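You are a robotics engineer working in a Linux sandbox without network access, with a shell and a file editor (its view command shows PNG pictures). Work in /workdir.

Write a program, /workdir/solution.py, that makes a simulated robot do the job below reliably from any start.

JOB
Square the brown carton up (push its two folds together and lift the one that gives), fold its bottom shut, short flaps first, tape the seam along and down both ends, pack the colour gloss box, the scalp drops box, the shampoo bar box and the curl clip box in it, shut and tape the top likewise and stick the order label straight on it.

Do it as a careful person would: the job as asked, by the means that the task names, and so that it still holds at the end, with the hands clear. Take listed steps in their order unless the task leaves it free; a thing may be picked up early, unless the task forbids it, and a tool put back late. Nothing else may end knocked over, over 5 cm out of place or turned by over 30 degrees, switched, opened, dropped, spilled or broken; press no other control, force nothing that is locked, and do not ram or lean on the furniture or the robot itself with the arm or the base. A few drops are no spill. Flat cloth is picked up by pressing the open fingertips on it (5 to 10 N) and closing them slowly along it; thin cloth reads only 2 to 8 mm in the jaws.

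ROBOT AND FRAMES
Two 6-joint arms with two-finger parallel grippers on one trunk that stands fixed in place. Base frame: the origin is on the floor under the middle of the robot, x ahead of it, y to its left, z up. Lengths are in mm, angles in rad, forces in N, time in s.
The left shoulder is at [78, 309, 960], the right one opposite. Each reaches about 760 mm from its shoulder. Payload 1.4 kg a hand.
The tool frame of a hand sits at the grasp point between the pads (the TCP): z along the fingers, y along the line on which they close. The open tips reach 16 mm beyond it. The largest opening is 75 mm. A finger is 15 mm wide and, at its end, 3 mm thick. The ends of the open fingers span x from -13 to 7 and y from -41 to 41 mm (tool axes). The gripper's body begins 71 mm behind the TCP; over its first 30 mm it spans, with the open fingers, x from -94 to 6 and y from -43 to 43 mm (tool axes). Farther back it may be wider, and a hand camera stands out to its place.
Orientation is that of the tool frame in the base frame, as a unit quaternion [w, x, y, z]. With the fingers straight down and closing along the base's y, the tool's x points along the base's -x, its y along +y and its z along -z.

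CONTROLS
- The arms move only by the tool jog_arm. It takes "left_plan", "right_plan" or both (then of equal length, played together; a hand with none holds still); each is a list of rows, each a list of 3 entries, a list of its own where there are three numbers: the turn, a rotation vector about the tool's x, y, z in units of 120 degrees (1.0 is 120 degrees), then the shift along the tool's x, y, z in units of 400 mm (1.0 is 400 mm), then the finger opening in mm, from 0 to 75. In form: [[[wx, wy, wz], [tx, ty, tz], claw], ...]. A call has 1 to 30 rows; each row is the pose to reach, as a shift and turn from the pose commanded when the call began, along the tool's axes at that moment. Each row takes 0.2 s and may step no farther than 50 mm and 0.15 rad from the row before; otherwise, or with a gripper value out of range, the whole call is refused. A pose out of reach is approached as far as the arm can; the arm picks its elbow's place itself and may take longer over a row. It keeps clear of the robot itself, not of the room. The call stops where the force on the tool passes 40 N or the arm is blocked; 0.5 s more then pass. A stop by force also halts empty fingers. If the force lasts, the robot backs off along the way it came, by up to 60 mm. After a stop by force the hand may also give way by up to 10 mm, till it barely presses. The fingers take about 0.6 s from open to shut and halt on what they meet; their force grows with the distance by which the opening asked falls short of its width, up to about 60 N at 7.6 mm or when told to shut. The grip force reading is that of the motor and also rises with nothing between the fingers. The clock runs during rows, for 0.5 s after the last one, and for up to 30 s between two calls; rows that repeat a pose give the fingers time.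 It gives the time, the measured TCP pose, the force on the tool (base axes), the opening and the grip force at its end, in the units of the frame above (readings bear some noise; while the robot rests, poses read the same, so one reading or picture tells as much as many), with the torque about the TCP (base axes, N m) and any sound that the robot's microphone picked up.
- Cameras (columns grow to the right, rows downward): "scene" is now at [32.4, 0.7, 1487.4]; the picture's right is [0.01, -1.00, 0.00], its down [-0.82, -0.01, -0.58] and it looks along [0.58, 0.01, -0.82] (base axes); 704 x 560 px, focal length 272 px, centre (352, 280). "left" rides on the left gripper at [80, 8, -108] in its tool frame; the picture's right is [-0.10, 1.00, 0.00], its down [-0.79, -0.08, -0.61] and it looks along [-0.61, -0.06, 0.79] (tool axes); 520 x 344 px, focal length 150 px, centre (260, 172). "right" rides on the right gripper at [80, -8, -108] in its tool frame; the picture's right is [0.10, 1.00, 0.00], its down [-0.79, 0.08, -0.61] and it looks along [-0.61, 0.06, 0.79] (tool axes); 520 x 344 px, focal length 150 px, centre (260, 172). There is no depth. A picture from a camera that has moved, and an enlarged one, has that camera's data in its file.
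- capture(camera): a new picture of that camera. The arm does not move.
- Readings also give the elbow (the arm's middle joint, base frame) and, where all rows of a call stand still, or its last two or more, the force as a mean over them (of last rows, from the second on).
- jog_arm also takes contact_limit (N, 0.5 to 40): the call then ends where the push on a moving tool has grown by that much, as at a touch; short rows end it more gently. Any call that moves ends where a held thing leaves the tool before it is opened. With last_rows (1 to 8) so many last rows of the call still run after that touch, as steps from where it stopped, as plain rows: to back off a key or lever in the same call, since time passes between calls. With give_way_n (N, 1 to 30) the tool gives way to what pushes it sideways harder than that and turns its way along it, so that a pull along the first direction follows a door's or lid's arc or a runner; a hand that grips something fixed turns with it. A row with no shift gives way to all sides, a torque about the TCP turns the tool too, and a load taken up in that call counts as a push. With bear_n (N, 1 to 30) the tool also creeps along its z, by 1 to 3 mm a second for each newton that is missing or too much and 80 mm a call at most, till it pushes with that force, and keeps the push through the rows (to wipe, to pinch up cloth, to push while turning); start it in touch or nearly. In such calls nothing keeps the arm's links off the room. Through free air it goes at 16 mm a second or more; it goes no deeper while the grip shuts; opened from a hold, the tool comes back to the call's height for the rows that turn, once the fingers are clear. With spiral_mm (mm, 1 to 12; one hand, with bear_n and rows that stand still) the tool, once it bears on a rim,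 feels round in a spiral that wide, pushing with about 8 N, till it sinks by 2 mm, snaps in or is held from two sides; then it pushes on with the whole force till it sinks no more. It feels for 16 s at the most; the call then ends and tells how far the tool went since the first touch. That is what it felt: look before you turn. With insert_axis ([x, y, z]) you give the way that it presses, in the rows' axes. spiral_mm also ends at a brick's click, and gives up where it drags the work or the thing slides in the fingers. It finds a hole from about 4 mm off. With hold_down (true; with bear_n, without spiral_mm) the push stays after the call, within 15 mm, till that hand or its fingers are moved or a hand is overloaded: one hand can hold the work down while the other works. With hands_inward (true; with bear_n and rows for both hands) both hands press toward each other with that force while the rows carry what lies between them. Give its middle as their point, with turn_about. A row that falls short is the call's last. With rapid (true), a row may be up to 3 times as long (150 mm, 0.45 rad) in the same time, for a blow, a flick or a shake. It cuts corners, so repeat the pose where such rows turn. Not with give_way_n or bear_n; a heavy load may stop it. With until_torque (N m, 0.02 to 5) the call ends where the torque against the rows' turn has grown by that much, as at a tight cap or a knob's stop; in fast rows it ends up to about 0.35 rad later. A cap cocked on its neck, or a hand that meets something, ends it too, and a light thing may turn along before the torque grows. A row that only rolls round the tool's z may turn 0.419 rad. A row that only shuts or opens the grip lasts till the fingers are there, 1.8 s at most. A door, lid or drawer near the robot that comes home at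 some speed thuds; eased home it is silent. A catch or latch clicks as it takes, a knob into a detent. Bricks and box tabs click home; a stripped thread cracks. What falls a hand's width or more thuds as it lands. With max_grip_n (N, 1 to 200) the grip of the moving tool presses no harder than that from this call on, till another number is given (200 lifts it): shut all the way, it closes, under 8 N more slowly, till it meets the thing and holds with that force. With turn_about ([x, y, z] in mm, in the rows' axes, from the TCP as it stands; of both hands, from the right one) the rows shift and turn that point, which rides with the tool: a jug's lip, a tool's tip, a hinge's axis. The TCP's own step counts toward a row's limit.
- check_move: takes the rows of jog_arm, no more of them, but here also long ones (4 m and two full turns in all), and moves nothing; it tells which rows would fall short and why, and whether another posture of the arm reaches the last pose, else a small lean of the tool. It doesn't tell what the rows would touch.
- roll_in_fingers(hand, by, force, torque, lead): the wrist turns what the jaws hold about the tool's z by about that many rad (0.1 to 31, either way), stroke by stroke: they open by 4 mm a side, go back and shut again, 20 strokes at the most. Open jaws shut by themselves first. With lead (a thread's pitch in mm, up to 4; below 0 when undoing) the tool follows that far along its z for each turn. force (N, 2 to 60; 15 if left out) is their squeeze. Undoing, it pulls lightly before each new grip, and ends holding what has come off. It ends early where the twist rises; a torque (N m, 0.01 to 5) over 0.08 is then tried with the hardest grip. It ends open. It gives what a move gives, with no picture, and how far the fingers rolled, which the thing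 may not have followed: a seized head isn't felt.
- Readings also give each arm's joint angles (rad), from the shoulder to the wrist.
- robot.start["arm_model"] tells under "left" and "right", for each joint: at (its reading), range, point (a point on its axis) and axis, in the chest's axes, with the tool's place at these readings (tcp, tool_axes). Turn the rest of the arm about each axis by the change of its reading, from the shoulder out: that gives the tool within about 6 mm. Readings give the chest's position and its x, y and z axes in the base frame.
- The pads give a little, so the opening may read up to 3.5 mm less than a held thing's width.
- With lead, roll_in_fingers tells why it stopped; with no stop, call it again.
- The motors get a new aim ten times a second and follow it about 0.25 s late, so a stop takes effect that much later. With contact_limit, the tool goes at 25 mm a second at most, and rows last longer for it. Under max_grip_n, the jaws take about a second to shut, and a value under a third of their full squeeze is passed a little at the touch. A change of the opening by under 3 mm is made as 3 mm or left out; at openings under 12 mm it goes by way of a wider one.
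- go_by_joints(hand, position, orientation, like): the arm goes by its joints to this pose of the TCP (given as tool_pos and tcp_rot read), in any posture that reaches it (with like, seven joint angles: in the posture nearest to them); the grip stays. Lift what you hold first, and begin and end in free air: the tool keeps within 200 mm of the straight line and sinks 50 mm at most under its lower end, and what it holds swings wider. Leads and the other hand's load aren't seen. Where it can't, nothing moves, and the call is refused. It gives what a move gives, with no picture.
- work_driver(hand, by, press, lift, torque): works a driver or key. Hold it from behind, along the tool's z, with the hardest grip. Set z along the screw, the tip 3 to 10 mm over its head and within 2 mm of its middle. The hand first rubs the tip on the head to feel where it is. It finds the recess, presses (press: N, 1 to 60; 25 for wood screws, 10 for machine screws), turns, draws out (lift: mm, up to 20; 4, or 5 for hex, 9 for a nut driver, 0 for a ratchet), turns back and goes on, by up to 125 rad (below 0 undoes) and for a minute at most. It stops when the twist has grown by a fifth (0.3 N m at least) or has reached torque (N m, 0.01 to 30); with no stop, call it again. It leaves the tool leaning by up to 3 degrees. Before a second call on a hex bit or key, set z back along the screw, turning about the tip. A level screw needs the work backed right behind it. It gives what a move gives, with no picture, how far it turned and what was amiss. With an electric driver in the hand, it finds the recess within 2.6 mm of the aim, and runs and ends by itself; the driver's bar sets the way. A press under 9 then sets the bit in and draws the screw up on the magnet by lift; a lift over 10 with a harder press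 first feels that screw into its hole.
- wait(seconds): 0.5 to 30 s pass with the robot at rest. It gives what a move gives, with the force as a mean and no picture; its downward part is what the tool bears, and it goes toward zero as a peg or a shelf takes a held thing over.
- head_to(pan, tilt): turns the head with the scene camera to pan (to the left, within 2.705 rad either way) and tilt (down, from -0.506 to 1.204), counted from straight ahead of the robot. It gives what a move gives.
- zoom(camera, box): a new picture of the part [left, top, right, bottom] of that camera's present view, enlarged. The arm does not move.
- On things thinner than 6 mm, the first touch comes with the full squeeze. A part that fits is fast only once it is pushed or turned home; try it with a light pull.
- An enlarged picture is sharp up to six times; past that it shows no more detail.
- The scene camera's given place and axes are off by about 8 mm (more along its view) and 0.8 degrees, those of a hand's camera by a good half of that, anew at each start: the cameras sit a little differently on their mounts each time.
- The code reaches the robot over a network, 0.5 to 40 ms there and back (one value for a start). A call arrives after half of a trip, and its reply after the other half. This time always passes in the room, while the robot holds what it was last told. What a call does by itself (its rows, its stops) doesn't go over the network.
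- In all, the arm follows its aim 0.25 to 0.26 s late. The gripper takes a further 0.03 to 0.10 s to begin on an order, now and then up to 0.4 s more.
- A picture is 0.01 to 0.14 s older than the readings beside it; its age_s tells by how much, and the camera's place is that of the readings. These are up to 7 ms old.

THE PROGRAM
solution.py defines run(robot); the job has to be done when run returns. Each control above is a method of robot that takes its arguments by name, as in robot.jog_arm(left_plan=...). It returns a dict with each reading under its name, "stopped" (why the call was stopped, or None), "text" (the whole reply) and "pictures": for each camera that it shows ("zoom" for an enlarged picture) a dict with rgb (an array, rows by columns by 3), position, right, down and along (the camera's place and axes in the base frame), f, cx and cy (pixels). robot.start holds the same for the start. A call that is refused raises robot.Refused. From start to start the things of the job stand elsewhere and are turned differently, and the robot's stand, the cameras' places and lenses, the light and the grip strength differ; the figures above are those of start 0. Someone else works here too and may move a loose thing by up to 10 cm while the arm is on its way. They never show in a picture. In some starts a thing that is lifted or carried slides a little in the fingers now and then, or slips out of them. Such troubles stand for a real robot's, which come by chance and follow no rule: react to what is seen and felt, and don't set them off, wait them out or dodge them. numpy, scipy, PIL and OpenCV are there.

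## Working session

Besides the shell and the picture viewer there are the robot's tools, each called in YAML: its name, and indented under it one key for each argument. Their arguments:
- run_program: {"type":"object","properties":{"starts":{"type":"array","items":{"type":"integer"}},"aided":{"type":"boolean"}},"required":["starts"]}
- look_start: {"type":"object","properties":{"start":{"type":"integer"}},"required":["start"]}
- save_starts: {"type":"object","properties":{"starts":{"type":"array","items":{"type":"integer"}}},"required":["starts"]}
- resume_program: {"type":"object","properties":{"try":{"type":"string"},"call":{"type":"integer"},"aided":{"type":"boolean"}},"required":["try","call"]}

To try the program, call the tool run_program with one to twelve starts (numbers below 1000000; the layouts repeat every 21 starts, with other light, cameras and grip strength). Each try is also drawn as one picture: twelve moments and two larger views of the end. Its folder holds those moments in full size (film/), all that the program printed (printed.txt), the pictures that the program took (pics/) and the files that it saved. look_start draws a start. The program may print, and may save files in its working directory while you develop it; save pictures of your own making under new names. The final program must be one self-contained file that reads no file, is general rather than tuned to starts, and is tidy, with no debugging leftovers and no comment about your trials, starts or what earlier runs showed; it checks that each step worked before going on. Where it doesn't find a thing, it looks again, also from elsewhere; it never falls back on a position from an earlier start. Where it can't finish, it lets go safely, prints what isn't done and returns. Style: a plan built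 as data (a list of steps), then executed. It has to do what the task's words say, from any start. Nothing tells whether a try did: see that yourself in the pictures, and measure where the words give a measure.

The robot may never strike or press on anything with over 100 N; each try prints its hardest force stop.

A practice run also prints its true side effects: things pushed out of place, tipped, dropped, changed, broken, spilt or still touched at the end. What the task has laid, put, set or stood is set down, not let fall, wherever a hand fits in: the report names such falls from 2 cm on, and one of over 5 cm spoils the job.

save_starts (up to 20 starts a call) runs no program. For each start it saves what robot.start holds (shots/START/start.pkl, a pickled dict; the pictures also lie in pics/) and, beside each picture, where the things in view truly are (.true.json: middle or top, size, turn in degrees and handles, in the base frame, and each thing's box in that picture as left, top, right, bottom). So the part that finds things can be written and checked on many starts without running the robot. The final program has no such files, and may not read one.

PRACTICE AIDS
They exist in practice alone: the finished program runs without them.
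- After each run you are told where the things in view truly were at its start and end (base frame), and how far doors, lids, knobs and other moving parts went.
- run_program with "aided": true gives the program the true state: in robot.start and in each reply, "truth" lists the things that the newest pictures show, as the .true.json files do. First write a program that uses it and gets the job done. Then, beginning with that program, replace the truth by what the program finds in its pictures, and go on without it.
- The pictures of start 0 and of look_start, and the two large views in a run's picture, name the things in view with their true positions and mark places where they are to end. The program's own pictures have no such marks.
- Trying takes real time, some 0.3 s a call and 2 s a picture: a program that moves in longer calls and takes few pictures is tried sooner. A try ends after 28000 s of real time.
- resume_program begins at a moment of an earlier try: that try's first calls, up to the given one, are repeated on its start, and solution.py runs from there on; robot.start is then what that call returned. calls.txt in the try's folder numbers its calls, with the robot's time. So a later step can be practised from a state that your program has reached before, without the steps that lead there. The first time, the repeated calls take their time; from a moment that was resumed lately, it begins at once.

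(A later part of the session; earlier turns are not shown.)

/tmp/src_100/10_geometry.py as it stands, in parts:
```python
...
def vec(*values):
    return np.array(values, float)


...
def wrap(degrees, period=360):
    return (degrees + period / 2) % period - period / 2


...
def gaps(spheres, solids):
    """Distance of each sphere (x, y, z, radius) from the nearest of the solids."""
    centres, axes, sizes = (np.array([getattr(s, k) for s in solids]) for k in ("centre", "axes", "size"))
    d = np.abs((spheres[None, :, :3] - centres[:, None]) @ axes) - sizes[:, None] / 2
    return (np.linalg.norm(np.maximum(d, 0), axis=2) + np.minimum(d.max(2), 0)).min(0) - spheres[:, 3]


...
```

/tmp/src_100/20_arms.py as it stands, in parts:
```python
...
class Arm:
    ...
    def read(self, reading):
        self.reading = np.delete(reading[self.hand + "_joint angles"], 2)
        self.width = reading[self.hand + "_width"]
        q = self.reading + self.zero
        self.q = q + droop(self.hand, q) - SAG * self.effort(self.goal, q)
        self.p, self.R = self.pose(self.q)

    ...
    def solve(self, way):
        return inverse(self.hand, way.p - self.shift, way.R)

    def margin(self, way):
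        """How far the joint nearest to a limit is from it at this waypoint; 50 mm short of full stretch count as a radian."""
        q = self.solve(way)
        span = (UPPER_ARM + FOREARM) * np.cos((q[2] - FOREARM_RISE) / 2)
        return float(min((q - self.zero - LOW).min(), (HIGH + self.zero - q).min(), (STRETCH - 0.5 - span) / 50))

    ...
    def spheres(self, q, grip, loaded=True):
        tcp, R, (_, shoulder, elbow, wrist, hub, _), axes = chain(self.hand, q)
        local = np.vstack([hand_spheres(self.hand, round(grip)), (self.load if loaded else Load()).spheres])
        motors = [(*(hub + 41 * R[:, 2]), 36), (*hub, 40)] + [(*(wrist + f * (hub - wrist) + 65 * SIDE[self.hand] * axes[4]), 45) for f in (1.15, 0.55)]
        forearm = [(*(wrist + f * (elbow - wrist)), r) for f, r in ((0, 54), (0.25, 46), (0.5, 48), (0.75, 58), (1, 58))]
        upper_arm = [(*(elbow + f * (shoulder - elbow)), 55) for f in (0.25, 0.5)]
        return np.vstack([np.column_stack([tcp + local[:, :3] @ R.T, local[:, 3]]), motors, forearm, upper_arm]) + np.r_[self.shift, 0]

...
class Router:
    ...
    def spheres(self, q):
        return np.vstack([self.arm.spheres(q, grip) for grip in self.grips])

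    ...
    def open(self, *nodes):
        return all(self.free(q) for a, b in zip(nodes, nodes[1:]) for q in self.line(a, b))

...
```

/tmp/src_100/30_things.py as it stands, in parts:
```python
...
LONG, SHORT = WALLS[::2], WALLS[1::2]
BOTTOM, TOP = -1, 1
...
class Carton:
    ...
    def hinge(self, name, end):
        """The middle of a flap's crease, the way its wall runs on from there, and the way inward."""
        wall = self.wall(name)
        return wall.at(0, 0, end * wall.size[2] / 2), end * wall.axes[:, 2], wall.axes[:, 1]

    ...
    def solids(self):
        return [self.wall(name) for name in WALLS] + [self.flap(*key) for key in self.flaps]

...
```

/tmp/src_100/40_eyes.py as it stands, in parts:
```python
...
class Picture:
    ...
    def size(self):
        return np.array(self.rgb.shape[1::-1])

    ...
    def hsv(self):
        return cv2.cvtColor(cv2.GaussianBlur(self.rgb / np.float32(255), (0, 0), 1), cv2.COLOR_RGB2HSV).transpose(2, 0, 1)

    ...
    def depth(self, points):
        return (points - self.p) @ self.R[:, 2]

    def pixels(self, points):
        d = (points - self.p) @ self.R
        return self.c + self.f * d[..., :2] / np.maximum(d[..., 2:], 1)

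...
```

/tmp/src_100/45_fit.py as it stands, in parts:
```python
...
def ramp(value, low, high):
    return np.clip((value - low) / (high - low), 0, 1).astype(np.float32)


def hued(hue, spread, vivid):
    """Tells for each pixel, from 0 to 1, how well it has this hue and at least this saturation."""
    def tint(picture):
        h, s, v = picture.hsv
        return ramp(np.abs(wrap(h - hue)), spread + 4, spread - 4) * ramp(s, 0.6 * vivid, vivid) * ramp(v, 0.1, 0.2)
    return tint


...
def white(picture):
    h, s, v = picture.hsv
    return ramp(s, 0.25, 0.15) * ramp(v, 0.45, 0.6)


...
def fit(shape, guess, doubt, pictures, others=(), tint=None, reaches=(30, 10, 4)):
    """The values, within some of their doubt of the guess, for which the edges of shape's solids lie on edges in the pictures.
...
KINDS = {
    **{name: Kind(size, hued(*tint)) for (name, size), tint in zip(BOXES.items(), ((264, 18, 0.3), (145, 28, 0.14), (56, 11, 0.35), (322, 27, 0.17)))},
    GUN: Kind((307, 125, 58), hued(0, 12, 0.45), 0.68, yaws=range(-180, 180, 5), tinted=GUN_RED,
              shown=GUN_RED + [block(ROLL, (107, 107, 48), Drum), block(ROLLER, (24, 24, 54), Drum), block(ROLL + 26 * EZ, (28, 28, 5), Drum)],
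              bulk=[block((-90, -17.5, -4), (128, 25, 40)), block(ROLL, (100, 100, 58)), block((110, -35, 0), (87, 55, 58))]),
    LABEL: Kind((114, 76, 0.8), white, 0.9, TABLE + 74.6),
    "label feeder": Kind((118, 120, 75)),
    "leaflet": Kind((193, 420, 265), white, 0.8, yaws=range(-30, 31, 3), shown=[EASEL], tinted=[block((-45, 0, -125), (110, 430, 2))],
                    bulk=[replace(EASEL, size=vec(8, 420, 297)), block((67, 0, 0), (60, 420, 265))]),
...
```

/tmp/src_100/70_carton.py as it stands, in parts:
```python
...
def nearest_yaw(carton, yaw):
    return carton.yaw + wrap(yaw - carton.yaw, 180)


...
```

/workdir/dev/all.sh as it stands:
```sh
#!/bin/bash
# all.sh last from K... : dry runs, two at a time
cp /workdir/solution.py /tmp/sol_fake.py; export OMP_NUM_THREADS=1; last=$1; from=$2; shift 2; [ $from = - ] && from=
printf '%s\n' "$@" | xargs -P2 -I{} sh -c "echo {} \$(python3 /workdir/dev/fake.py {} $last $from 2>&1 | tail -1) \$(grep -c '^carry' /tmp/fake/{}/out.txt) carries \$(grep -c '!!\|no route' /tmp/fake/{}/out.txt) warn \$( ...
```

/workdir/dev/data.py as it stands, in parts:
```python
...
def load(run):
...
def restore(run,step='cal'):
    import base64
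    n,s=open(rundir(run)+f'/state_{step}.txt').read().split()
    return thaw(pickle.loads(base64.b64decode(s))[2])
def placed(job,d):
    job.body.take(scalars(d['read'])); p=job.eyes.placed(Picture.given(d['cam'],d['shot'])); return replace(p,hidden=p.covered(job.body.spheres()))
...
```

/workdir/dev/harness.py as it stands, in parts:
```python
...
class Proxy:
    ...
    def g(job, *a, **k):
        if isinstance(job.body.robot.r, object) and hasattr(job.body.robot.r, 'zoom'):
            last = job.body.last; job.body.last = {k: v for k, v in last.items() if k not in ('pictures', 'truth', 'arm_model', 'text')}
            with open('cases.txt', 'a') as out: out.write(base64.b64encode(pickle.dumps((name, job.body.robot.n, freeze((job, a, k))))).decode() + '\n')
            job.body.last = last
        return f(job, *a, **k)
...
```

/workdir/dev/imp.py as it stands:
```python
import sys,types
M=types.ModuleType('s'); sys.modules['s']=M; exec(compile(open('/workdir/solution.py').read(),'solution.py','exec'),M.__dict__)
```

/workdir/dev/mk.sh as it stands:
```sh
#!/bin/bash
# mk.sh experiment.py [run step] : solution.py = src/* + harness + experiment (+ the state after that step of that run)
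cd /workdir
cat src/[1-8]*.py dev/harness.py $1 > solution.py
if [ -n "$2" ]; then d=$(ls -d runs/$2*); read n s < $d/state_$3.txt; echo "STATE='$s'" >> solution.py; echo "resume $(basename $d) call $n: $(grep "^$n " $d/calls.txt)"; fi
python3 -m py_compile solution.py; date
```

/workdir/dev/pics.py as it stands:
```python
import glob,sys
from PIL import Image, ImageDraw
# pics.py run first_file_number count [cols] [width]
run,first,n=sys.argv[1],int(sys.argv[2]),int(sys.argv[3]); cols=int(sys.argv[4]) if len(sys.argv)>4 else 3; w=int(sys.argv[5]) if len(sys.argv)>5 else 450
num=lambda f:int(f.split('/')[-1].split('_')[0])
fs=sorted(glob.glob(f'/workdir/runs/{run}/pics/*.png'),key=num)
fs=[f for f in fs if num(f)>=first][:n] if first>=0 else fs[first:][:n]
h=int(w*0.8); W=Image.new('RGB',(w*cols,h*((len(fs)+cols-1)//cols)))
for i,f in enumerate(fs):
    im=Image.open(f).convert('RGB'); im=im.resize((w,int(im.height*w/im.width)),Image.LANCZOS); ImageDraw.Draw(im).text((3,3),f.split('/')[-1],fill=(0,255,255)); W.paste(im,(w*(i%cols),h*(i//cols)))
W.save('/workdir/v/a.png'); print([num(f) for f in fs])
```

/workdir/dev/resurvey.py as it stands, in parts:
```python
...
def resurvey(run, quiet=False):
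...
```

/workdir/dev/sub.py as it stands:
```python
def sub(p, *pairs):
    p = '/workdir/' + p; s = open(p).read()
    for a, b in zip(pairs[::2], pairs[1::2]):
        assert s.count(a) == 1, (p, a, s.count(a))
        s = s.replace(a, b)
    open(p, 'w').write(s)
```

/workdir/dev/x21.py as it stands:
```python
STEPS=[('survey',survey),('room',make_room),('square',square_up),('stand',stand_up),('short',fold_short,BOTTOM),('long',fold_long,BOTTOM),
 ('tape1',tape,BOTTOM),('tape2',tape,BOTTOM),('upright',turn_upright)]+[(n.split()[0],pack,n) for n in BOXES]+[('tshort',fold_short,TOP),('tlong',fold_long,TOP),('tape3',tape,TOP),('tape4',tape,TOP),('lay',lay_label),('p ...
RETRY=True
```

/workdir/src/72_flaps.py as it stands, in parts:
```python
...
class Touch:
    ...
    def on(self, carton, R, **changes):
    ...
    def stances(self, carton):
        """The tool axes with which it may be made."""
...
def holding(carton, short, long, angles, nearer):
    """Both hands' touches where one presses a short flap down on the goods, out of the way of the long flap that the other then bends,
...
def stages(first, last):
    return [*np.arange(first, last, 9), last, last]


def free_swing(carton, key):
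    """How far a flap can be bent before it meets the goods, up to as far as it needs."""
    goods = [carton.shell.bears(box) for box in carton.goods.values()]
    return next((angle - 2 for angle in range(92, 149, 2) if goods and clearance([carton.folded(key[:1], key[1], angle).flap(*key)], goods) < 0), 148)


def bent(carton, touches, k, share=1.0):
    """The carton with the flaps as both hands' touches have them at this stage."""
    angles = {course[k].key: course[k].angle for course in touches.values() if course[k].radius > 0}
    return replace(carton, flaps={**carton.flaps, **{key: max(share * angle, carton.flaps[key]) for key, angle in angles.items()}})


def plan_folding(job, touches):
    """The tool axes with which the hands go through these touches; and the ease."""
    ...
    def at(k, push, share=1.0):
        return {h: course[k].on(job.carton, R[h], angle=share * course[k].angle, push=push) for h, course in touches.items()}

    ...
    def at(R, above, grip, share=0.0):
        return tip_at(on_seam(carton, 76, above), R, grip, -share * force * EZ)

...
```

```bash
cd /workdir && for k in 57 64 66 67; do grep -B3 -A2 "STOP.*40 N" runs/100_start$k/out.txt | grep -v '??\|aim' | cut -c1-190; echo; done; grep -A3 "^163[678] " runs/100_start66/calls.txt | cut -c1-400 | head -8; ls runs/100_start66 | head -40 | tr '\n' ' '
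```

```text
  lower #529 t=1010.2 r tip=[ 444.9 -598.9  756.6] e=[-0.4  1.5 -2.3] re=[ 0.2  0.2 -0.2] w=21.8
  set #530 t=1011.5 r tip=[ 443.4 -599.7  752.9] e=[-1.8  0.7  0. ] re=[ 0.2  0.6 -0.2] w=21.8
  STOP 531 stopped in row 2 (right hand): the force on the tool passed its limit at 40 N (the readings are from after the stop); the commanded pose is now the measured one
MISHAP tape1 a hand has run into something or lost its hold # 531
  seen #546 [ 414.6 -147.8  864. ] psi=107.9 ang=87.2 fb=90 rb=90 bb=90 lb=90 s=[0.48, 0.49, 0.37] moved=[-0.3 -0.5] 0.3

  lower #385 t=814.0 r tip=[ 468.  -504.5  804.4] e=[ 1.2 -0.1  0.1] re=[ 0.3 -0.  -0. ] w=21.8
  lower #388 t=818.2 r tip=[ 466.3 -505.   754.6] e=[-0.6 -0.5 -0.6] re=[-0.1  0.   0.1] w=21.8
  set #389 t=819.5 r tip=[ 462.7 -502.3  747.3] e=[-4.   2.  -1.9] re=[ 0.7  0.6 -0.1] w=21.8
  STOP 390 stopped in row 2 (right hand): the force on the tool passed its limit at 40 N (the readings are from after the stop); the commanded pose is now the measured one
MISHAP tape1 a hand has run into something or lost its hold # 390
  seen #402 [ 422.4 -148.   864. ] psi=102.4 ang=87.6 fb=51 rb=89 bb=51 lb=89 s=[0.65, 0.64, 0.61, 0.47] moved=[0. 0.] 0.0

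  near #1545 t=2914.4 r tip=[ 466.1 -179.2  847.8] e=[ 1.   0.7 -0.6] re=[ 0.1 -0.2 -0.1] w=0.0
  STOP 1549 stopped in row 24 (right hand): the force on the tool passed its limit at 40 N (the readings are from after the stop); the commanded pose is now the measured one
MISHAP press a hand has run into something or lost its hold # 1549
  seen #1565 [ 439.2 -130.1  789.8] psi=104.6 ang=87.4 fb=90 ft=90 rb=90 rt=90 bb=90 bt=90 lb=90 lt=90 s=[0.51, 0.52] moved=[-0.3 -0.2] -0.1
--
  lower #1636 t=3106.8 r tip=[ 526.1 -583.8  749.6] e=[-3.1  1.6 -4.4] re=[ 0.5  0.5 -0. ] w=21.8
  set #1637 t=3108.3 r tip=[ 526.8 -585.3  747. ] e=[-2.4  0.2 -1. ] re=[ 0.   0.5 -0.4] w=21.8
  STOP 1638 stopped in row 2 (right hand): the force on the tool passed its limit at 40 N (the readings are from after the stop); the commanded pose is now the measured one
MISHAP gunback a hand has run into something or lost its hold # 1638
   confirm [ 555.4 -555.7   17.8] 0.82

  lower #615 t=1272.2 r tip=[ 461.6 -613.   800.8] e=[-0.2  1.2 -0.1] re=[ 0.3  0.1 -0.2] w=21.8
  lower #616 t=1274.3 r tip=[ 461.  -615.1  751.6] e=[-0.7 -0.8 -0.2] re=[-0.1  0.1 -0.2] w=21.8
  set #617 t=1275.6 r tip=[ 460.  -614.6  746.5] e=[-1.7 -0.4  0.6] re=[ 0.2  0.1 -0.3] w=21.8
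  STOP 618 stopped in row 2 (right hand): the force on the tool passed its limit at 40 N (the readings are from after the stop); the commanded pose is now the measured one
MISHAP tape2 a hand has run into something or lost its hold # 618
  seen #633 [ 420.5 -150.   864. ] psi=-72.5 ang=90.6 fb=90 rb=90 bb=90 lb=90 s=[0.51, 0.52, 0.42] moved=[-0.4 -0.3] -0.1

1636 3106.8 s jog_arm
1637 3108.3 s jog_arm
1638 3109.1 s jog_arm
1639 3109.8 s go_by_joints
1640 3110.6 s go_by_joints
1641 3111.9 s jog_arm
calls.txt cases.txt film film.png out.txt pics printed.txt solution.py state_colour.txt state_curl.txt state_gunback.txt state_lay.txt state_long.txt state_press.txt state_room.txt state_scalp.txt state_shampoo.txt state_short.txt state_square.txt state_stand.txt state_survey.txt state_tape1.txt state_tape2.txt state_tape3.txt state_tape4.txt state_tlong.txt state_tshort.txt state_upright.txt truth.jsonl 
```

```bash
cd /workdir && dev/mk.sh dev/x21.py && sed -i 's/"leaflet": Kind((193, 420, 265), white, 0.8,/"leaflet": Kind((193, 420, 265), white, 0.6,/' src/45_fit.py && dev/mk.sh dev/x21.py && time python3 dev/resurvey.py 100_start58; python3 dev/pics.py 100_start58 1 4 2 750; cat dev/colours.py; sed -n 1,60p src/40_eyes.py
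```

```text
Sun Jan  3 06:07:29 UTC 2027
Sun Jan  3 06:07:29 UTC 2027
100_start58 the curl clip box is not to be seen [0.53, 0.8, 0.61, 0.96, 0.83, 0.88, 0.97, 0.64, 0.52, 0.85, 0.53, 0.53, 0.61, 0.54, 0.35, 0.33, 0.53, 0.4, 0.53, 0.47, 0.36, 0.43, 0.53] [[-14.0, 3.0], [-14.0, 5.0], [-13.0, 6.0]] [ 0.  0. 90.]
[6, 7, 8, 9]
import pickle, json, sys, numpy as np, cv2
rows=[]
def proj(p,X):
    d=np.asarray(X,float)-p['position']; z=d@np.array(p['along'])
    return np.stack([p['cx']+p['f']*(d@np.array(p['right']))/z, p['cy']+p['f']*(d@np.array(p['down']))/z],-1)
for k in range(int(sys.argv[1])):
    s=pickle.load(open(f'/workdir/shots/{k}/start.pkl','rb')); p=s['pictures']['scene']; T=json.load(open(f'/workdir/shots/{k}/pics/000_scene.true.json'))['things']
    rgb=np.asarray(p['rgb'],np.uint8); hsv=cv2.cvtColor(cv2.GaussianBlur(rgb/np.float32(255),(0,0),0.6),cv2.COLOR_RGB2HSV)
    out=[f"{k:2d} clip={(rgb.min(2)>245).mean():.2f} mean={rgb.mean():.0f}"]
    for n in ('curl','shampoo','scalp'):
        t=[t for t in T if t['name'].startswith(n) and 'box' in t]
        if not t: out.append(n[:2]+' -'+' '*10); continue
        l,tp,r,b=t[0]['box']; w,h=r-l,b-tp; patch=hsv[tp+h//4:b-h//4,l+w//4:r-w//4].reshape(-1,3)
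        if not len(patch): continue
        out.append(f"{n[:2]} {np.median(patch[:,0]):3.0f} {np.median(patch[:,1]):.2f} {np.median(patch[:,2]):.2f}")
    rows.append((rgb.mean(),' | '.join(out)))
for _,r in sorted(rows)[:6]+sorted(rows)[-22:]: print(r)
# ---------------------------------------------------------------- the cameras

@dataclass
class Picture:
    """A picture with its camera's place, its axes (right, down, along) as columns, and the pixels that the arms may hide."""
    camera: str
    rgb: np.ndarray
    p: np.ndarray
    R: np.ndarray
    f: float
    c: np.ndarray
    hidden: np.ndarray = None

    @classmethod
    def given(cls, camera, shot):
        return cls(camera, np.asarray(shot["rgb"], np.uint8), vec(*shot["position"]),
                   frame(shot["along"], x=vec(*shot["right"])), shot["f"], vec(shot["cx"], shot["cy"]) - 0.5)

    @property
    def size(self):
        return np.array(self.rgb.shape[1::-1])

    @cached_property
    def hsv(self):
        return cv2.cvtColor(cv2.GaussianBlur(self.rgb / np.float32(255), (0, 0), 1), cv2.COLOR_RGB2HSV).transpose(2, 0, 1)

    @cached_property
    def tones(self):
        """Brightness and, magnified, two colour differences, all as ratios."""
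        logs = np.log(cv2.GaussianBlur(self.rgb.astype(np.float32), (0, 0), 0.7) + 25)
        return logs @ np.float32([(0.33, 2, 0.5), (0.33, -2, 0.5), (0.33, 0, -1)])

    def depth(self, points):
        return (points - self.p) @ self.R[:, 2]

    def pixels(self, points):
        d = (points - self.p) @ self.R
        return self.c + self.f * d[..., :2] / np.maximum(d[..., 2:], 1)

    def beyond(self, pixels):
        """Points far out on the rays through these pixels."""
        return self.p + 3000 * ((pixels - self.c) / self.f @ self.R[:, :2].T + self.R[:, 2])

    def covered(self, spheres):
        """The pixels in which any of the spheres shows."""
        mask = np.zeros(self.rgb.shape[:2], np.uint8)
        ring = np.array([heading(a) for a in range(0, 360, 30)])
        for *centre, radius in spheres:
            if self.depth(vec(*centre)) > radius + 2:
                rim = centre + radius * ring @ frame(centre - self.p, y=self.R[:, 1]).T
                cv2.fillConvexPoly(mask, np.clip(self.pixels(rim), -9999, 9999).astype(np.int32), 1)
        return mask > 0


class Eyes:
    """Takes pictures and tells where they were truly taken from."""

    def __init__(self, body):
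        self.body = body
        self.whole = {camera: Picture.given(camera, shot) for camera, shot in body.robot.start["pictures"].items()}
real	0m46.962s
user	0m54.439s
sys	0m0.724s
```

View /workdir/v/a.png

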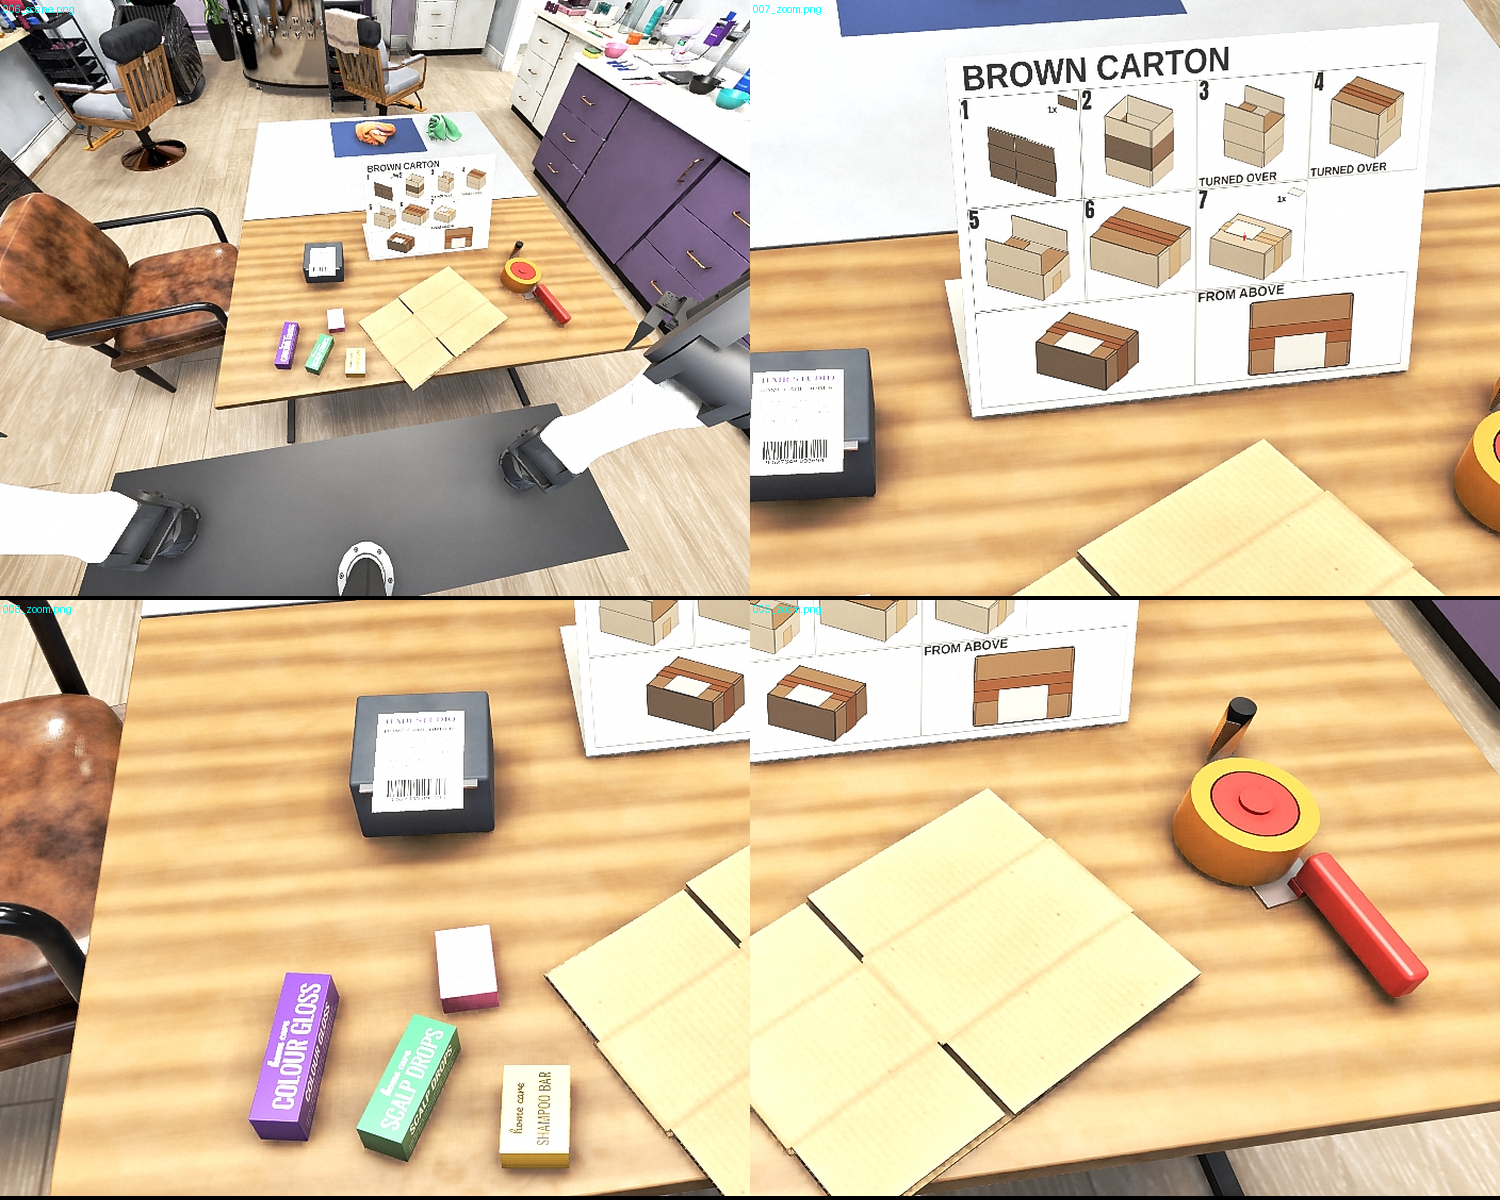

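```bash
cd /workdir && cat > /tmp/t1.py <<'EOF'
exec(open('/workdir/dev/resurvey.py').read().split("if __name__")[0])
os.chdir('/tmp')
job,P=resurvey('100_start58',True)
D=load('100_start58'); T={t['name']:t for t in D[24]['truth']}
ims=[]
for n in ('curl clip box','shampoo bar box'):
    k=KINDS[n]; t=T[n]; place=vec(t['centre'][0]-14,t['centre'][1]+5,t['yaw'])
    best=max((fit(k.parts,place+vec(0,0,d),(6,6,3),P,[],k.tint,(14,7,3)) for d in (0,90)),key=lambda r:r[1]); print(n,best)
    out=[]
    for p in P:
        c=k.at(*best[0]); u=p.pixels(c.at(0,0,c.size[2]/2))
        if (u>5).all() and (u<p.size-5).all() and p.depth(c.centre)>50 and not p.hidden[int(u[1]),int(u[0])]:
            h,s,v=p.hsv[:,int(u[1]),int(u[0])]
            out.append(f"{p.camera[0]} {h:.0f} {s:.2f} {v:.2f} s={fit(k.parts,best[0],(.5,.5,.3),[p],[],k.tint,(3,))[1]:.2f}")
    print(' | '.join(out))
EOF
python3 /tmp/t1.py; python3 dev/colours.py 60 | tail -12
```

```text
curl clip box (array([484. ,  19.2,  90.9]), 0.8501781701123459)
s 301 0.01 0.99 s=0.71 | s 33 0.00 1.00 s=0.86 | l 359 0.03 0.99 s=0.31 | l 329 0.09 0.99 s=0.63 | l 338 0.11 0.99 s=0.73 | l 329 0.07 0.99 s=0.64 | l 339 0.10 0.99 s=0.79 | l 330 0.06 0.99 s=0.58 | l 338 0.06 0.99 s=0.73 | l 336 0.05 0.99 s=0.62 | l 343 0.11 0.99 s=0.68 | l 320 0.05 0.99 s=0.69 | r 301 0.01 1.00 s=0.69 | r 349 0.00 1.00 s=0.58 | r 331 0.24 0.99 s=0.94 | r 301 0.01 1.00 s=0.50 | r 316 0.00 1.00 s=0.58
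shampoo bar box (array([346.6, -21.2, -99.1]), 0.8505117956692118)
s 60 0.13 1.00 s=0.63 | s 60 0.06 1.00 s=0.78 | l 58 0.31 1.00 s=0.47 | l 59 0.30 1.00 s=0.76 | l 59 0.38 0.99 s=0.74 | l 59 0.34 0.99 s=0.74 | l 52 0.32 0.94 s=0.64 | l 59 0.42 0.99 s=0.84 | r 57 0.42 0.99 s=0.80 | r 59 0.28 1.00 s=0.67 | r 49 0.46 0.64 s=0.58
14 clip=0.02 mean=125 | cu 328 0.23 0.96 | sh  56 0.51 0.95 | sc 144 0.28 0.70
54 clip=0.05 mean=125 | cu 323 0.21 0.98 | sh  56 0.39 0.98 | sc 145 0.18 0.84
29 clip=0.06 mean=127 | cu 317 0.21 0.98 | sh  57 0.58 0.93 | sc 152 0.17 0.91
32 clip=0.05 mean=127 | cu 307 0.10 0.98 | sh  57 0.36 0.95 | sc 159 0.18 0.88
53 clip=0.05 mean=127 | cu 322 0.17 0.98 | sh  56 0.45 0.93 | sc 146 0.19 0.84
27 clip=0.04 mean=129 | cu 310 0.13 0.98 | sh  57 0.40 0.95 | sc 154 0.18 0.87
55 clip=0.04 mean=129 | cu 326 0.15 0.98 | sh  57 0.56 0.97 | sc 117 0.18 0.86
44 clip=0.03 mean=133 | cu 327 0.18 0.32 | sh  54 0.49 0.95 | sc 141 0.25 0.75
41 clip=0.02 mean=134 | cu 289 0.06 0.98 | sh  59 0.24 0.97 | sc 157 0.23 0.89
 3 clip=0.07 mean=135 | cu 301 0.07 0.99 | sh  59 0.45 0.97 | sc 154 0.25 0.84
28 clip=0.07 mean=140 | cu 303 0.11 0.97 | sh  44 0.49 0.66 | sc 156 0.17 0.85
58 clip=0.12 mean=163 | cu 200 0.00 1.00 | sh  58 0.14 0.99 | sc 157 0.15 0.97
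```

```bash
cd /workdir && python3 - <<'EOF'
exec(open('/workdir/dev/sub.py').read())
sub('src/45_fit.py',
'''def hued(hue, spread, vivid):
    """Tells for each pixel, from 0 to 1, how well it has this hue and at least this saturation."""
    def tint(picture):
        h, s, v = picture.hsv
        return ramp(np.abs(wrap(h - hue)), spread + 4, spread - 4) * ramp(s, 0.6 * vivid, vivid) * ramp(v, 0.1, 0.2)
    return tint
''','''def hued(hue, spread, vivid, washed=None):
    """Tells for each pixel, from 0 to 1, how well it has this hue and at least this saturation.

    Where strong light washes a pale colour out, the second saturation will do; if that is 0, so will white.
    """
    def tint(picture):
        h, s, v = picture.hsv
        glare = ramp(v, 0.96, 0.985) * (washed is not None)
        needed = vivid + glare * (max(washed or 0, 0.04) - vivid)
        coloured = ramp(np.abs(wrap(h - hue)), spread + 4, spread - 4) * ramp(s / needed, 0.6, 1) * ramp(v, 0.1, 0.2)
        return np.maximum(coloured, (washed == 0) * glare * ramp(s, 0.04, 0.02))
    return tint
''',
'((264, 18, 0.3), (145, 28, 0.14), (56, 11, 0.35), (322, 27, 0.17))','((264, 18, 0.3), (145, 28, 0.14), (56, 11, 0.35, 0.1), (322, 27, 0.17, 0))')
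EOF
dev/mk.sh dev/x21.py; ls runs | grep -c start; ls -d runs/09[06]_* runs/08[0-9]_* | tr '\n' ' '; export OMP_NUM_THREADS=1; (python3 dev/resurvey.py 100_start{58,57,59,60,61,62} 090_start41 > /tmp/s1.txt 2>&1 & python3 dev/resurvey.py 100_start{63,64,65,66,67,68} 096_start53 > /tmp/s2.txt 2>&1; wait); cat /tmp/s1.txt /tmp/s2.txt
```

```text
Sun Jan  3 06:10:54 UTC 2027
186
runs/080_start12 runs/081_start12 runs/082_start12 runs/083_start12 runs/084_start12 runs/085_start12 runs/086_start13 runs/086_start2 runs/086_start6 runs/086_start8 runs/087_start0 runs/087_start1 runs/087_start13 runs/087_start2 runs/087_start6 runs/087_start8 runs/088_start12 runs/088_start13 runs/089_start21 runs/089_start22 runs/089_start23 runs/089_start24 runs/089_start25 runs/089_start26 runs/089_start27 runs/089_start28 runs/089_start29 runs/089_start30 runs/089_start31 runs/089_start32 runs/090_start33 runs/090_start34 runs/090_start35 runs/090_start36 runs/090_start37 runs/090_start38 runs/090_start39 runs/090_start40 runs/090_start41 runs/090_start42 runs/090_start43 runs/090_start44 runs/096_start45 runs/096_start46 runs/096_start47 runs/096_start48 runs/096_start49 runs/096_start50 runs/096_start51 runs/096_start52 runs/096_start53 runs/096_start54 runs/096_start55 runs/096_start56 100_start58 None [0.53, 0.8, 0.61, 0.96, 0.83, 0.88, 0.97, 0.37, 0.41, 0.97, 0.99, 0.42, 0.35, 0.54] [[-14.0, 3.0], [-14.0, 5.0], [-13.0, 6.0], [-14.0, 5.0]] [ 447.6 -260.8  117.4]
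100_start57 None [0.71, 1.15, 1.45, 0.87, 1.08, 1.2, 1.11, 1.31, 0.8] [[1.0, 0.0], [0.0, 0.0], [1.0, 0.0], [-1.0, 0.0]] [ 464.9 -254.    65.4]
100_start59 None [0.71, 1.09, 1.39, 0.84, 0.97, 1.13, 1.07, 1.14, 0.8] [[-6.0, -2.0], [-5.0, -4.0], [-6.0, -3.0], [-6.0, -4.0]] [ 418.9 -148.2   88.9]
100_start60 None [0.66, 1.24, 1.43, 0.86, 1.02, 1.15, 1.1, 1.09, 0.79] [[-3.0, -3.0], [-1.0, -2.0], [-3.0, -2.0], [-1.0, -1.0]] [ 459.1 -229.2   92.2]
100_start61 None [0.58, 1.03, 1.34, 0.92, 1.15, 1.18, 1.12, 1.31, 0.83] [[-6.0, 2.0], [-7.0, 3.0], [-7.0, 3.0], [-8.0, 1.0]] [ 416.3 -297.9   74.3]
100_start62 None [0.82, 1.19, 0.78, 0.61, 1.15, 0.83, 0.89, 1.03, 1.06, 1.14, 0.39, 0.38, 0.68] [[-6.0, 2.0], [-7.0, -0.0], [-5.0, 4.0], [-7.0, 1.0]] [ 486.4 -174.7   92.6]
090_start41 None [0.76, 1.22, 0.91, 0.85, 0.89, 1.02, 0.89, 0.4, 0.45, 0.5, 1.04, 0.45, 0.41, 0.66] [[-3.0, -3.0], [-3.0, -2.0], [-1.0, -1.0], [-4.0, -2.0]] [ 489.5 -176.2   92.4]
100_start63 None [0.57, 0.99, 1.32, 0.88, 1.24, 1.29, 1.16, 1.24, 0.81] [[-7.0, 6.0], [-7.0, 7.0], [-6.0, 5.0], [-8.0, 7.0]] [ 493.1 -271.5   95.2]
100_start64 None [0.76, 1.07, 1.22, 0.85, 1.05, 1.05, 0.9, 1.0, 0.71] [[3.0, 3.0], [1.0, 4.0], [2.0, 2.0], [2.0, 4.0]] [ 400.5 -144.9  113.5]
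100_start65 None [0.7, 1.11, 1.4, 0.86, 1.06, 1.16, 1.02, 1.22, 0.7] [[-4.0, 1.0], [-5.0, 1.0], [-4.0, 2.0], [-5.0, -0.0]] [ 412.6 -160.    71.7]
100_start66 None [0.72, 1.2, 1.29, 0.82, 1.2, 1.28, 1.15, 1.32, 0.81] [[-6.0, 5.0], [-6.0, 4.0], [-6.0, 2.0], [-6.0, 3.0]] [ 471.5 -257.1   77. ]
100_start67 None [0.59, 1.12, 1.4, 0.87, 1.18, 1.28, 0.95, 1.26, 0.78] [[-10.0, 4.0], [-9.0, 3.0], [-10.0, 4.0], [-11.0, 4.0]] [ 400.7 -241.5   95. ]
100_start68 None [0.7, 1.05, 1.14, 0.88, 0.91, 1.1, 1.02, 1.02, 0.36, 0.38, 0.68] [[-5.0, 1.0], [-5.0, 2.0], [-6.0, 2.0], [-7.0, 2.0]] [ 532.4 -268.1   89.7]
096_start53 None [0.7, 1.02, 1.49, 0.92, 1.17, 1.16, 1.07, 1.28, 0.81] [[-1.0, -4.0], [-1.0, -3.0], [-1.0, -2.0], [-1.0, -3.0]] [ 437.3 -273.    89.6]
```

```bash
cd /workdir && dev/all.sh tlong curl 0 1 12 5; for k in 0 1 12 5; do grep -v "trace\|near\|seen\|TRUE" /tmp/fake/$k/out.txt | tail -22 | cut -c1-200 | grep -B1 "^fold\|==" ; done
```

```text
0 0 carries 0 warn == tlong done #651 t=218.1 cpu=21.5
1 0 carries 0 warn == tlong done #624 t=232.4 cpu=24.0
12 0 carries 0 warn == tlong done #603 t=233.4 cpu=24.0
5 0 carries 0 warn == tlong done #648 t=230.9 cpu=23.6
aim 0.23 [('l', np.float64(0.23), [0.54, -0.24, -0.81], [-0.48, -0.87, -0.06]), ('r', np.float64(0.29), [0.14, 0.66, -0.74], [-0.13, 0.75, 0.65])]
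fold {'left': (('back', 1), np.float64(-20.0)), 'right': (('left', 1), np.float64(-48.0))}
--
aim 1.0 [('l', 1.0, [0.18, -0.56, -0.81], [-0.88, -0.46, 0.12]), ('r', 1.0, [0.18, 0.18, -0.97], [-0.71, 0.71, -0.0])]
fold {'left': (('back', 1), 0.0), 'right': (('front', 1), 0.0)}
== tlong done #651 t=218.1 cpu=21.5
== tshort done #549 t=107.7 cpu=6.6
--
aim 0.27 [('l', 0.53, [0.15, -0.52, -0.84], [-0.0, 0.85, -0.52]), ('r', 0.27, [-0.16, 0.55, -0.82], [0.11, 0.83, 0.54])]
fold {'left': (('front', 1), np.float64(50.0)), 'right': (('left', 1), np.float64(48.0))}
--
aim 1.0 [('l', 1.0, [0.57, -0.48, -0.67], [-0.26, 0.67, -0.7]), ('r', 1.0, [0.2, 0.35, -0.91], [-0.83, -0.44, -0.35])]
fold {'left': (('front', 1), 0.0), 'right': (('back', 1), 0.0)}
== tlong done #624 t=232.4 cpu=24.0
== tshort done #528 t=106.3 cpu=6.7
--
aim 0.33 [('l', 0.52, [0.3, -0.5, -0.81], [0.0, 0.85, -0.52]), ('r', np.float64(0.33), [-0.16, 0.55, -0.82], [0.11, 0.83, 0.54])]
fold {'left': (('front', 1), np.float64(50.0)), 'right': (('left', 1), np.float64(48.0))}
--
aim 1.0 [('l', 1.0, [0.54, -0.68, -0.5], [0.24, 0.69, -0.68]), ('r', 1.0, [0.21, -0.0, -0.98], [-0.85, -0.5, -0.18])]
fold {'left': (('front', 1), 0.0), 'right': (('back', 1), 0.0)}
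== tlong done #603 t=233.4 cpu=24.0
== tshort done #574 t=106.5 cpu=6.8
--
aim 0.29 [('l', 0.36, [0.22, -0.51, -0.83], [-0.0, 0.85, -0.52]), ('r', 0.29, [-0.16, 0.55, -0.82], [0.11, 0.83, 0.54])]
fold {'left': (('front', 1), np.float64(50.0)), 'right': (('left', 1), np.float64(48.0))}
--
aim 1.0 [('l', 1.0, [0.57, -0.48, -0.67], [-0.26, 0.67, -0.7]), ('r', 1.0, [0.2, 0.35, -0.91], [-0.83, -0.44, -0.35])]
fold {'left': (('front', 1), 0.0), 'right': (('back', 1), 0.0)}
== tlong done #648 t=230.9 cpu=23.6
```

```bash
cd /workdir && cat > /tmp/t2.py <<'EOF'
exec(open('/workdir/dev/data.py').read())
os.chdir('/tmp'); M.log=lambda *a:None
for run in sys.argv[1:]:
    job=restore(run,'tshort'); c=job.carton; c=job.carton=c.placed(*job.work_spot,nearest_yaw(c,90))
    short=[(n,TOP) for n in SHORT if free_swing(c,(n,TOP))<135][0]
    long=[(n,TOP) for n in LONG if c.hinge(n,TOP)[2][0]>0][0]
    L,R=holding(c,short,long,stages(0,87),35); touches={'left':L,'right':R}; last=len(L)-1
    arm=job.body.right
    print(run,c.centre)
    for axes in R[0].stances(c):
        out=[]
        for k in (0,3,5,11,15):
            t=R[k]; w=t.on(c,axes,push=max(t.push,0) if k else -22); sol=job.solids('carton')+bent(c,touches,k).solids()
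            sp=arm.spheres(arm.solve(w),w.grip,loaded=False); g=gaps(sp,sol)
            i,j=6+g[6:16].argmin(),16+g[16:].argmin()
            out.append(f"k{k} m={arm.margin(w):.2f} t={g[:6].min():.0f} f{i}={g[i]:.0f} b{j}={g[j]:.0f}")
        print(axes[:,2].round(2).tolist(),' | '.join(out))
    for nearer in (50,35,20):
        for lg in LONG:
            L,R=holding(c,short,(lg,TOP),stages(0,87),nearer); Rr,e=plan_folding(job,{'left':L,'right':R}); print(nearer,lg==long[0],round(e,2),[(r[:,2].round(2).tolist(),r[:,0].round(2).tolist()) for r in Rr.values()])
EOF
python3 /tmp/t2.py 100_start66 100_start63
```

```text
100_start66 [ 428.6 -140.   789.8]
[-0.08, 0.5, -0.86] k0 m=0.22 t=22 f7=29 b23=46 | k3 m=0.43 t=-3 f6=-1 b23=7 | k5 m=0.47 t=-2 f6=-1 b23=6 | k11 m=0.47 t=-2 f6=-1 b23=6 | k15 m=0.47 t=-2 f6=-1 b23=6
[-0.19, 0.49, -0.85] k0 m=0.02 t=22 f7=26 b23=45 | k3 m=0.24 t=-3 f6=2 b23=5 | k5 m=0.27 t=-3 f6=3 b23=4 | k11 m=0.27 t=-3 f6=3 b23=4 | k15 m=0.27 t=-3 f6=3 b23=4
[-0.08, 0.56, -0.83] k0 m=0.21 t=22 f7=29 b23=48 | k3 m=0.42 t=-3 f6=-1 b23=12 | k5 m=0.46 t=-2 f6=-1 b23=12 | k11 m=0.46 t=-2 f6=-1 b23=12 | k15 m=0.46 t=-2 f6=-1 b23=12
[-0.18, 0.54, -0.82] k0 m=0.01 t=22 f7=27 b23=46 | k3 m=0.24 t=-3 f6=2 b23=10 | k5 m=0.27 t=-3 f6=3 b23=10 | k11 m=0.27 t=-3 f6=3 b23=10 | k15 m=0.27 t=-3 f6=3 b23=10
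[-0.08, 0.61, -0.79] k0 m=0.20 t=22 f7=30 b23=49 | k3 m=0.41 t=-3 f6=-1 b23=17 | k5 m=0.44 t=-2 f6=-0 b23=18 | k11 m=0.44 t=-2 f6=-0 b23=18 | k15 m=0.44 t=-2 f6=-0 b23=18
[-0.18, 0.6, -0.78] k0 m=0.00 t=22 f7=27 b23=48 | k3 m=0.23 t=-3 f6=2 b23=15 | k5 m=0.26 t=-3 f6=2 b23=16 | k11 m=0.26 t=-3 f6=2 b23=16 | k15 m=0.26 t=-3 f6=2 b23=16
[-0.08, 0.67, -0.74] k0 m=0.17 t=22 f7=30 b23=51 | k3 m=0.40 t=-3 f6=-1 b23=22 | k5 m=0.42 t=-2 f6=0 b23=23 | k11 m=0.42 t=-2 f6=0 b23=23 | k15 m=0.42 t=-2 f6=0 b23=23
[-0.17, 0.66, -0.74] k0 m=-0.01 t=22 f7=28 b23=49 | k3 m=0.22 t=-3 f6=2 b23=21 | k5 m=0.25 t=-3 f6=3 b23=22 | k11 m=0.25 t=-3 f6=3 b23=22 | k15 m=0.25 t=-3 f6=3 b23=22
50 True 0.05 [([0.15, -0.52, -0.84], [0.0, 0.85, -0.52]), ([-0.19, 0.49, -0.85], [0.06, 0.87, 0.48])]
50 False 0.11 [([0.39, -0.44, -0.81], [-0.54, -0.82, 0.18]), ([0.02, 0.67, -0.74], [-0.08, 0.74, 0.67])]
35 True 0.05 [([0.32, -0.34, -0.88], [0.0, 0.93, -0.36]), ([-0.19, 0.49, -0.85], [0.06, 0.87, 0.48])]
35 False 0.38 [([0.37, -0.64, -0.67], [-0.33, 0.58, -0.74]), ([0.13, 0.56, -0.82], [-0.14, 0.83, 0.54])]
20 True 0.05 [([0.24, -0.35, -0.91], [0.0, 0.93, -0.36]), ([-0.19, 0.49, -0.85], [0.06, 0.87, 0.48])]
20 False 0.38 [([0.37, -0.64, -0.67], [-0.33, 0.58, -0.74]), ([0.13, 0.56, -0.82], [-0.14, 0.83, 0.54])]
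100_start63 [494.4 -90.  789.8]
[-0.09, 0.5, -0.86] k0 m=-0.07 t=11 f6=22 b24=43 | k3 m=0.04 t=-2 f6=0 b23=7 | k5 m=0.07 t=-2 f6=0 b23=5 | k11 m=0.07 t=-2 f6=0 b23=5 | k15 m=0.07 t=-2 f6=0 b23=5
[-0.19, 0.48, -0.85] k0 m=-0.17 t=-5 f6=11 b24=36 | k3 m=-0.10 t=-7 f6=-11 b24=4 | k5 m=-0.08 t=-7 f6=-12 b24=5 | k11 m=-0.08 t=-7 f6=-12 b24=5 | k15 m=-0.08 t=-7 f6=-12 b24=5
[-0.09, 0.55, -0.83] k0 m=-0.07 t=11 f6=22 b24=45 | k3 m=0.05 t=-2 f6=0 b23=12 | k5 m=0.08 t=-2 f6=1 b23=11 | k11 m=0.08 t=-2 f6=1 b23=11 | k15 m=0.08 t=-2 f6=1 b23=11
[-0.19, 0.54, -0.82] k0 m=-0.17 t=-7 f6=11 b24=38 | k3 m=-0.10 t=-8 f6=-12 b24=10 | k5 m=-0.08 t=-6 f6=-13 b24=11 | k11 m=-0.08 t=-6 f6=-13 b24=11 | k15 m=-0.08 t=-6 f6=-13 b24=11
[-0.09, 0.61, -0.79] k0 m=-0.07 t=12 f6=23 b24=47 | k3 m=0.06 t=-2 f6=0 b23=17 | k5 m=0.08 t=-2 f6=1 b23=17 | k11 m=0.08 t=-2 f6=1 b23=17 | k15 m=0.08 t=-2 f6=1 b23=17
[-0.18, 0.6, -0.78] k0 m=-0.17 t=-8 f6=12 b24=40 | k3 m=-0.10 t=-7 f6=-13 b24=15 | k5 m=-0.08 t=-7 f6=-12 b24=16 | k11 m=-0.08 t=-7 f6=-12 b24=16 | k15 m=-0.08 t=-7 f6=-12 b24=16
[-0.08, 0.66, -0.74] k0 m=-0.08 t=11 f6=23 b24=48 | k3 m=0.05 t=-2 f6=1 b23=22 | k5 m=0.07 t=-2 f6=1 b23=22 | k11 m=0.07 t=-2 f6=1 b23=22 | k15 m=0.07 t=-2 f6=1 b23=22
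[-0.18, 0.65, -0.74] k0 m=-0.18 t=-8 f6=12 b24=43 | k3 m=-0.10 t=-7 f6=-10 b24=21 | k5 m=-0.07 t=-8 f6=-10 b24=21 | k11 m=-0.07 t=-8 f6=-10 b24=21 | k15 m=-0.07 t=-8 f6=-10 b24=21
50 True -1.24 [([0.17, 0.0, -0.98], [-0.0, 1.0, 0.0]), ([-0.09, 0.5, -0.86], [-0.01, 0.87, 0.5])]
50 False -1.0 [([0.83, -0.26, -0.5], [-0.39, -0.9, -0.19]), ([0.04, 0.5, -0.86], [-0.08, 0.86, 0.5])]
35 True -1.24 [([0.17, 0.0, -0.98], [-0.0, 1.0, 0.0]), ([-0.09, 0.5, -0.86], [-0.01, 0.87, 0.5])]
35 False -1.0 [([0.83, -0.26, -0.5], [-0.39, -0.9, -0.19]), ([0.04, 0.5, -0.86], [-0.08, 0.86, 0.5])]
20 True -1.24 [([0.17, 0.0, -0.98], [-0.0, 1.0, 0.0]), ([-0.09, 0.5, -0.86], [-0.01, 0.87, 0.5])]
20 False 0.22 [([0.54, -0.24, -0.81], [-0.48, -0.87, -0.06]), ([0.12, 0.62, -0.78], [-0.16, 0.79, 0.6])]
```

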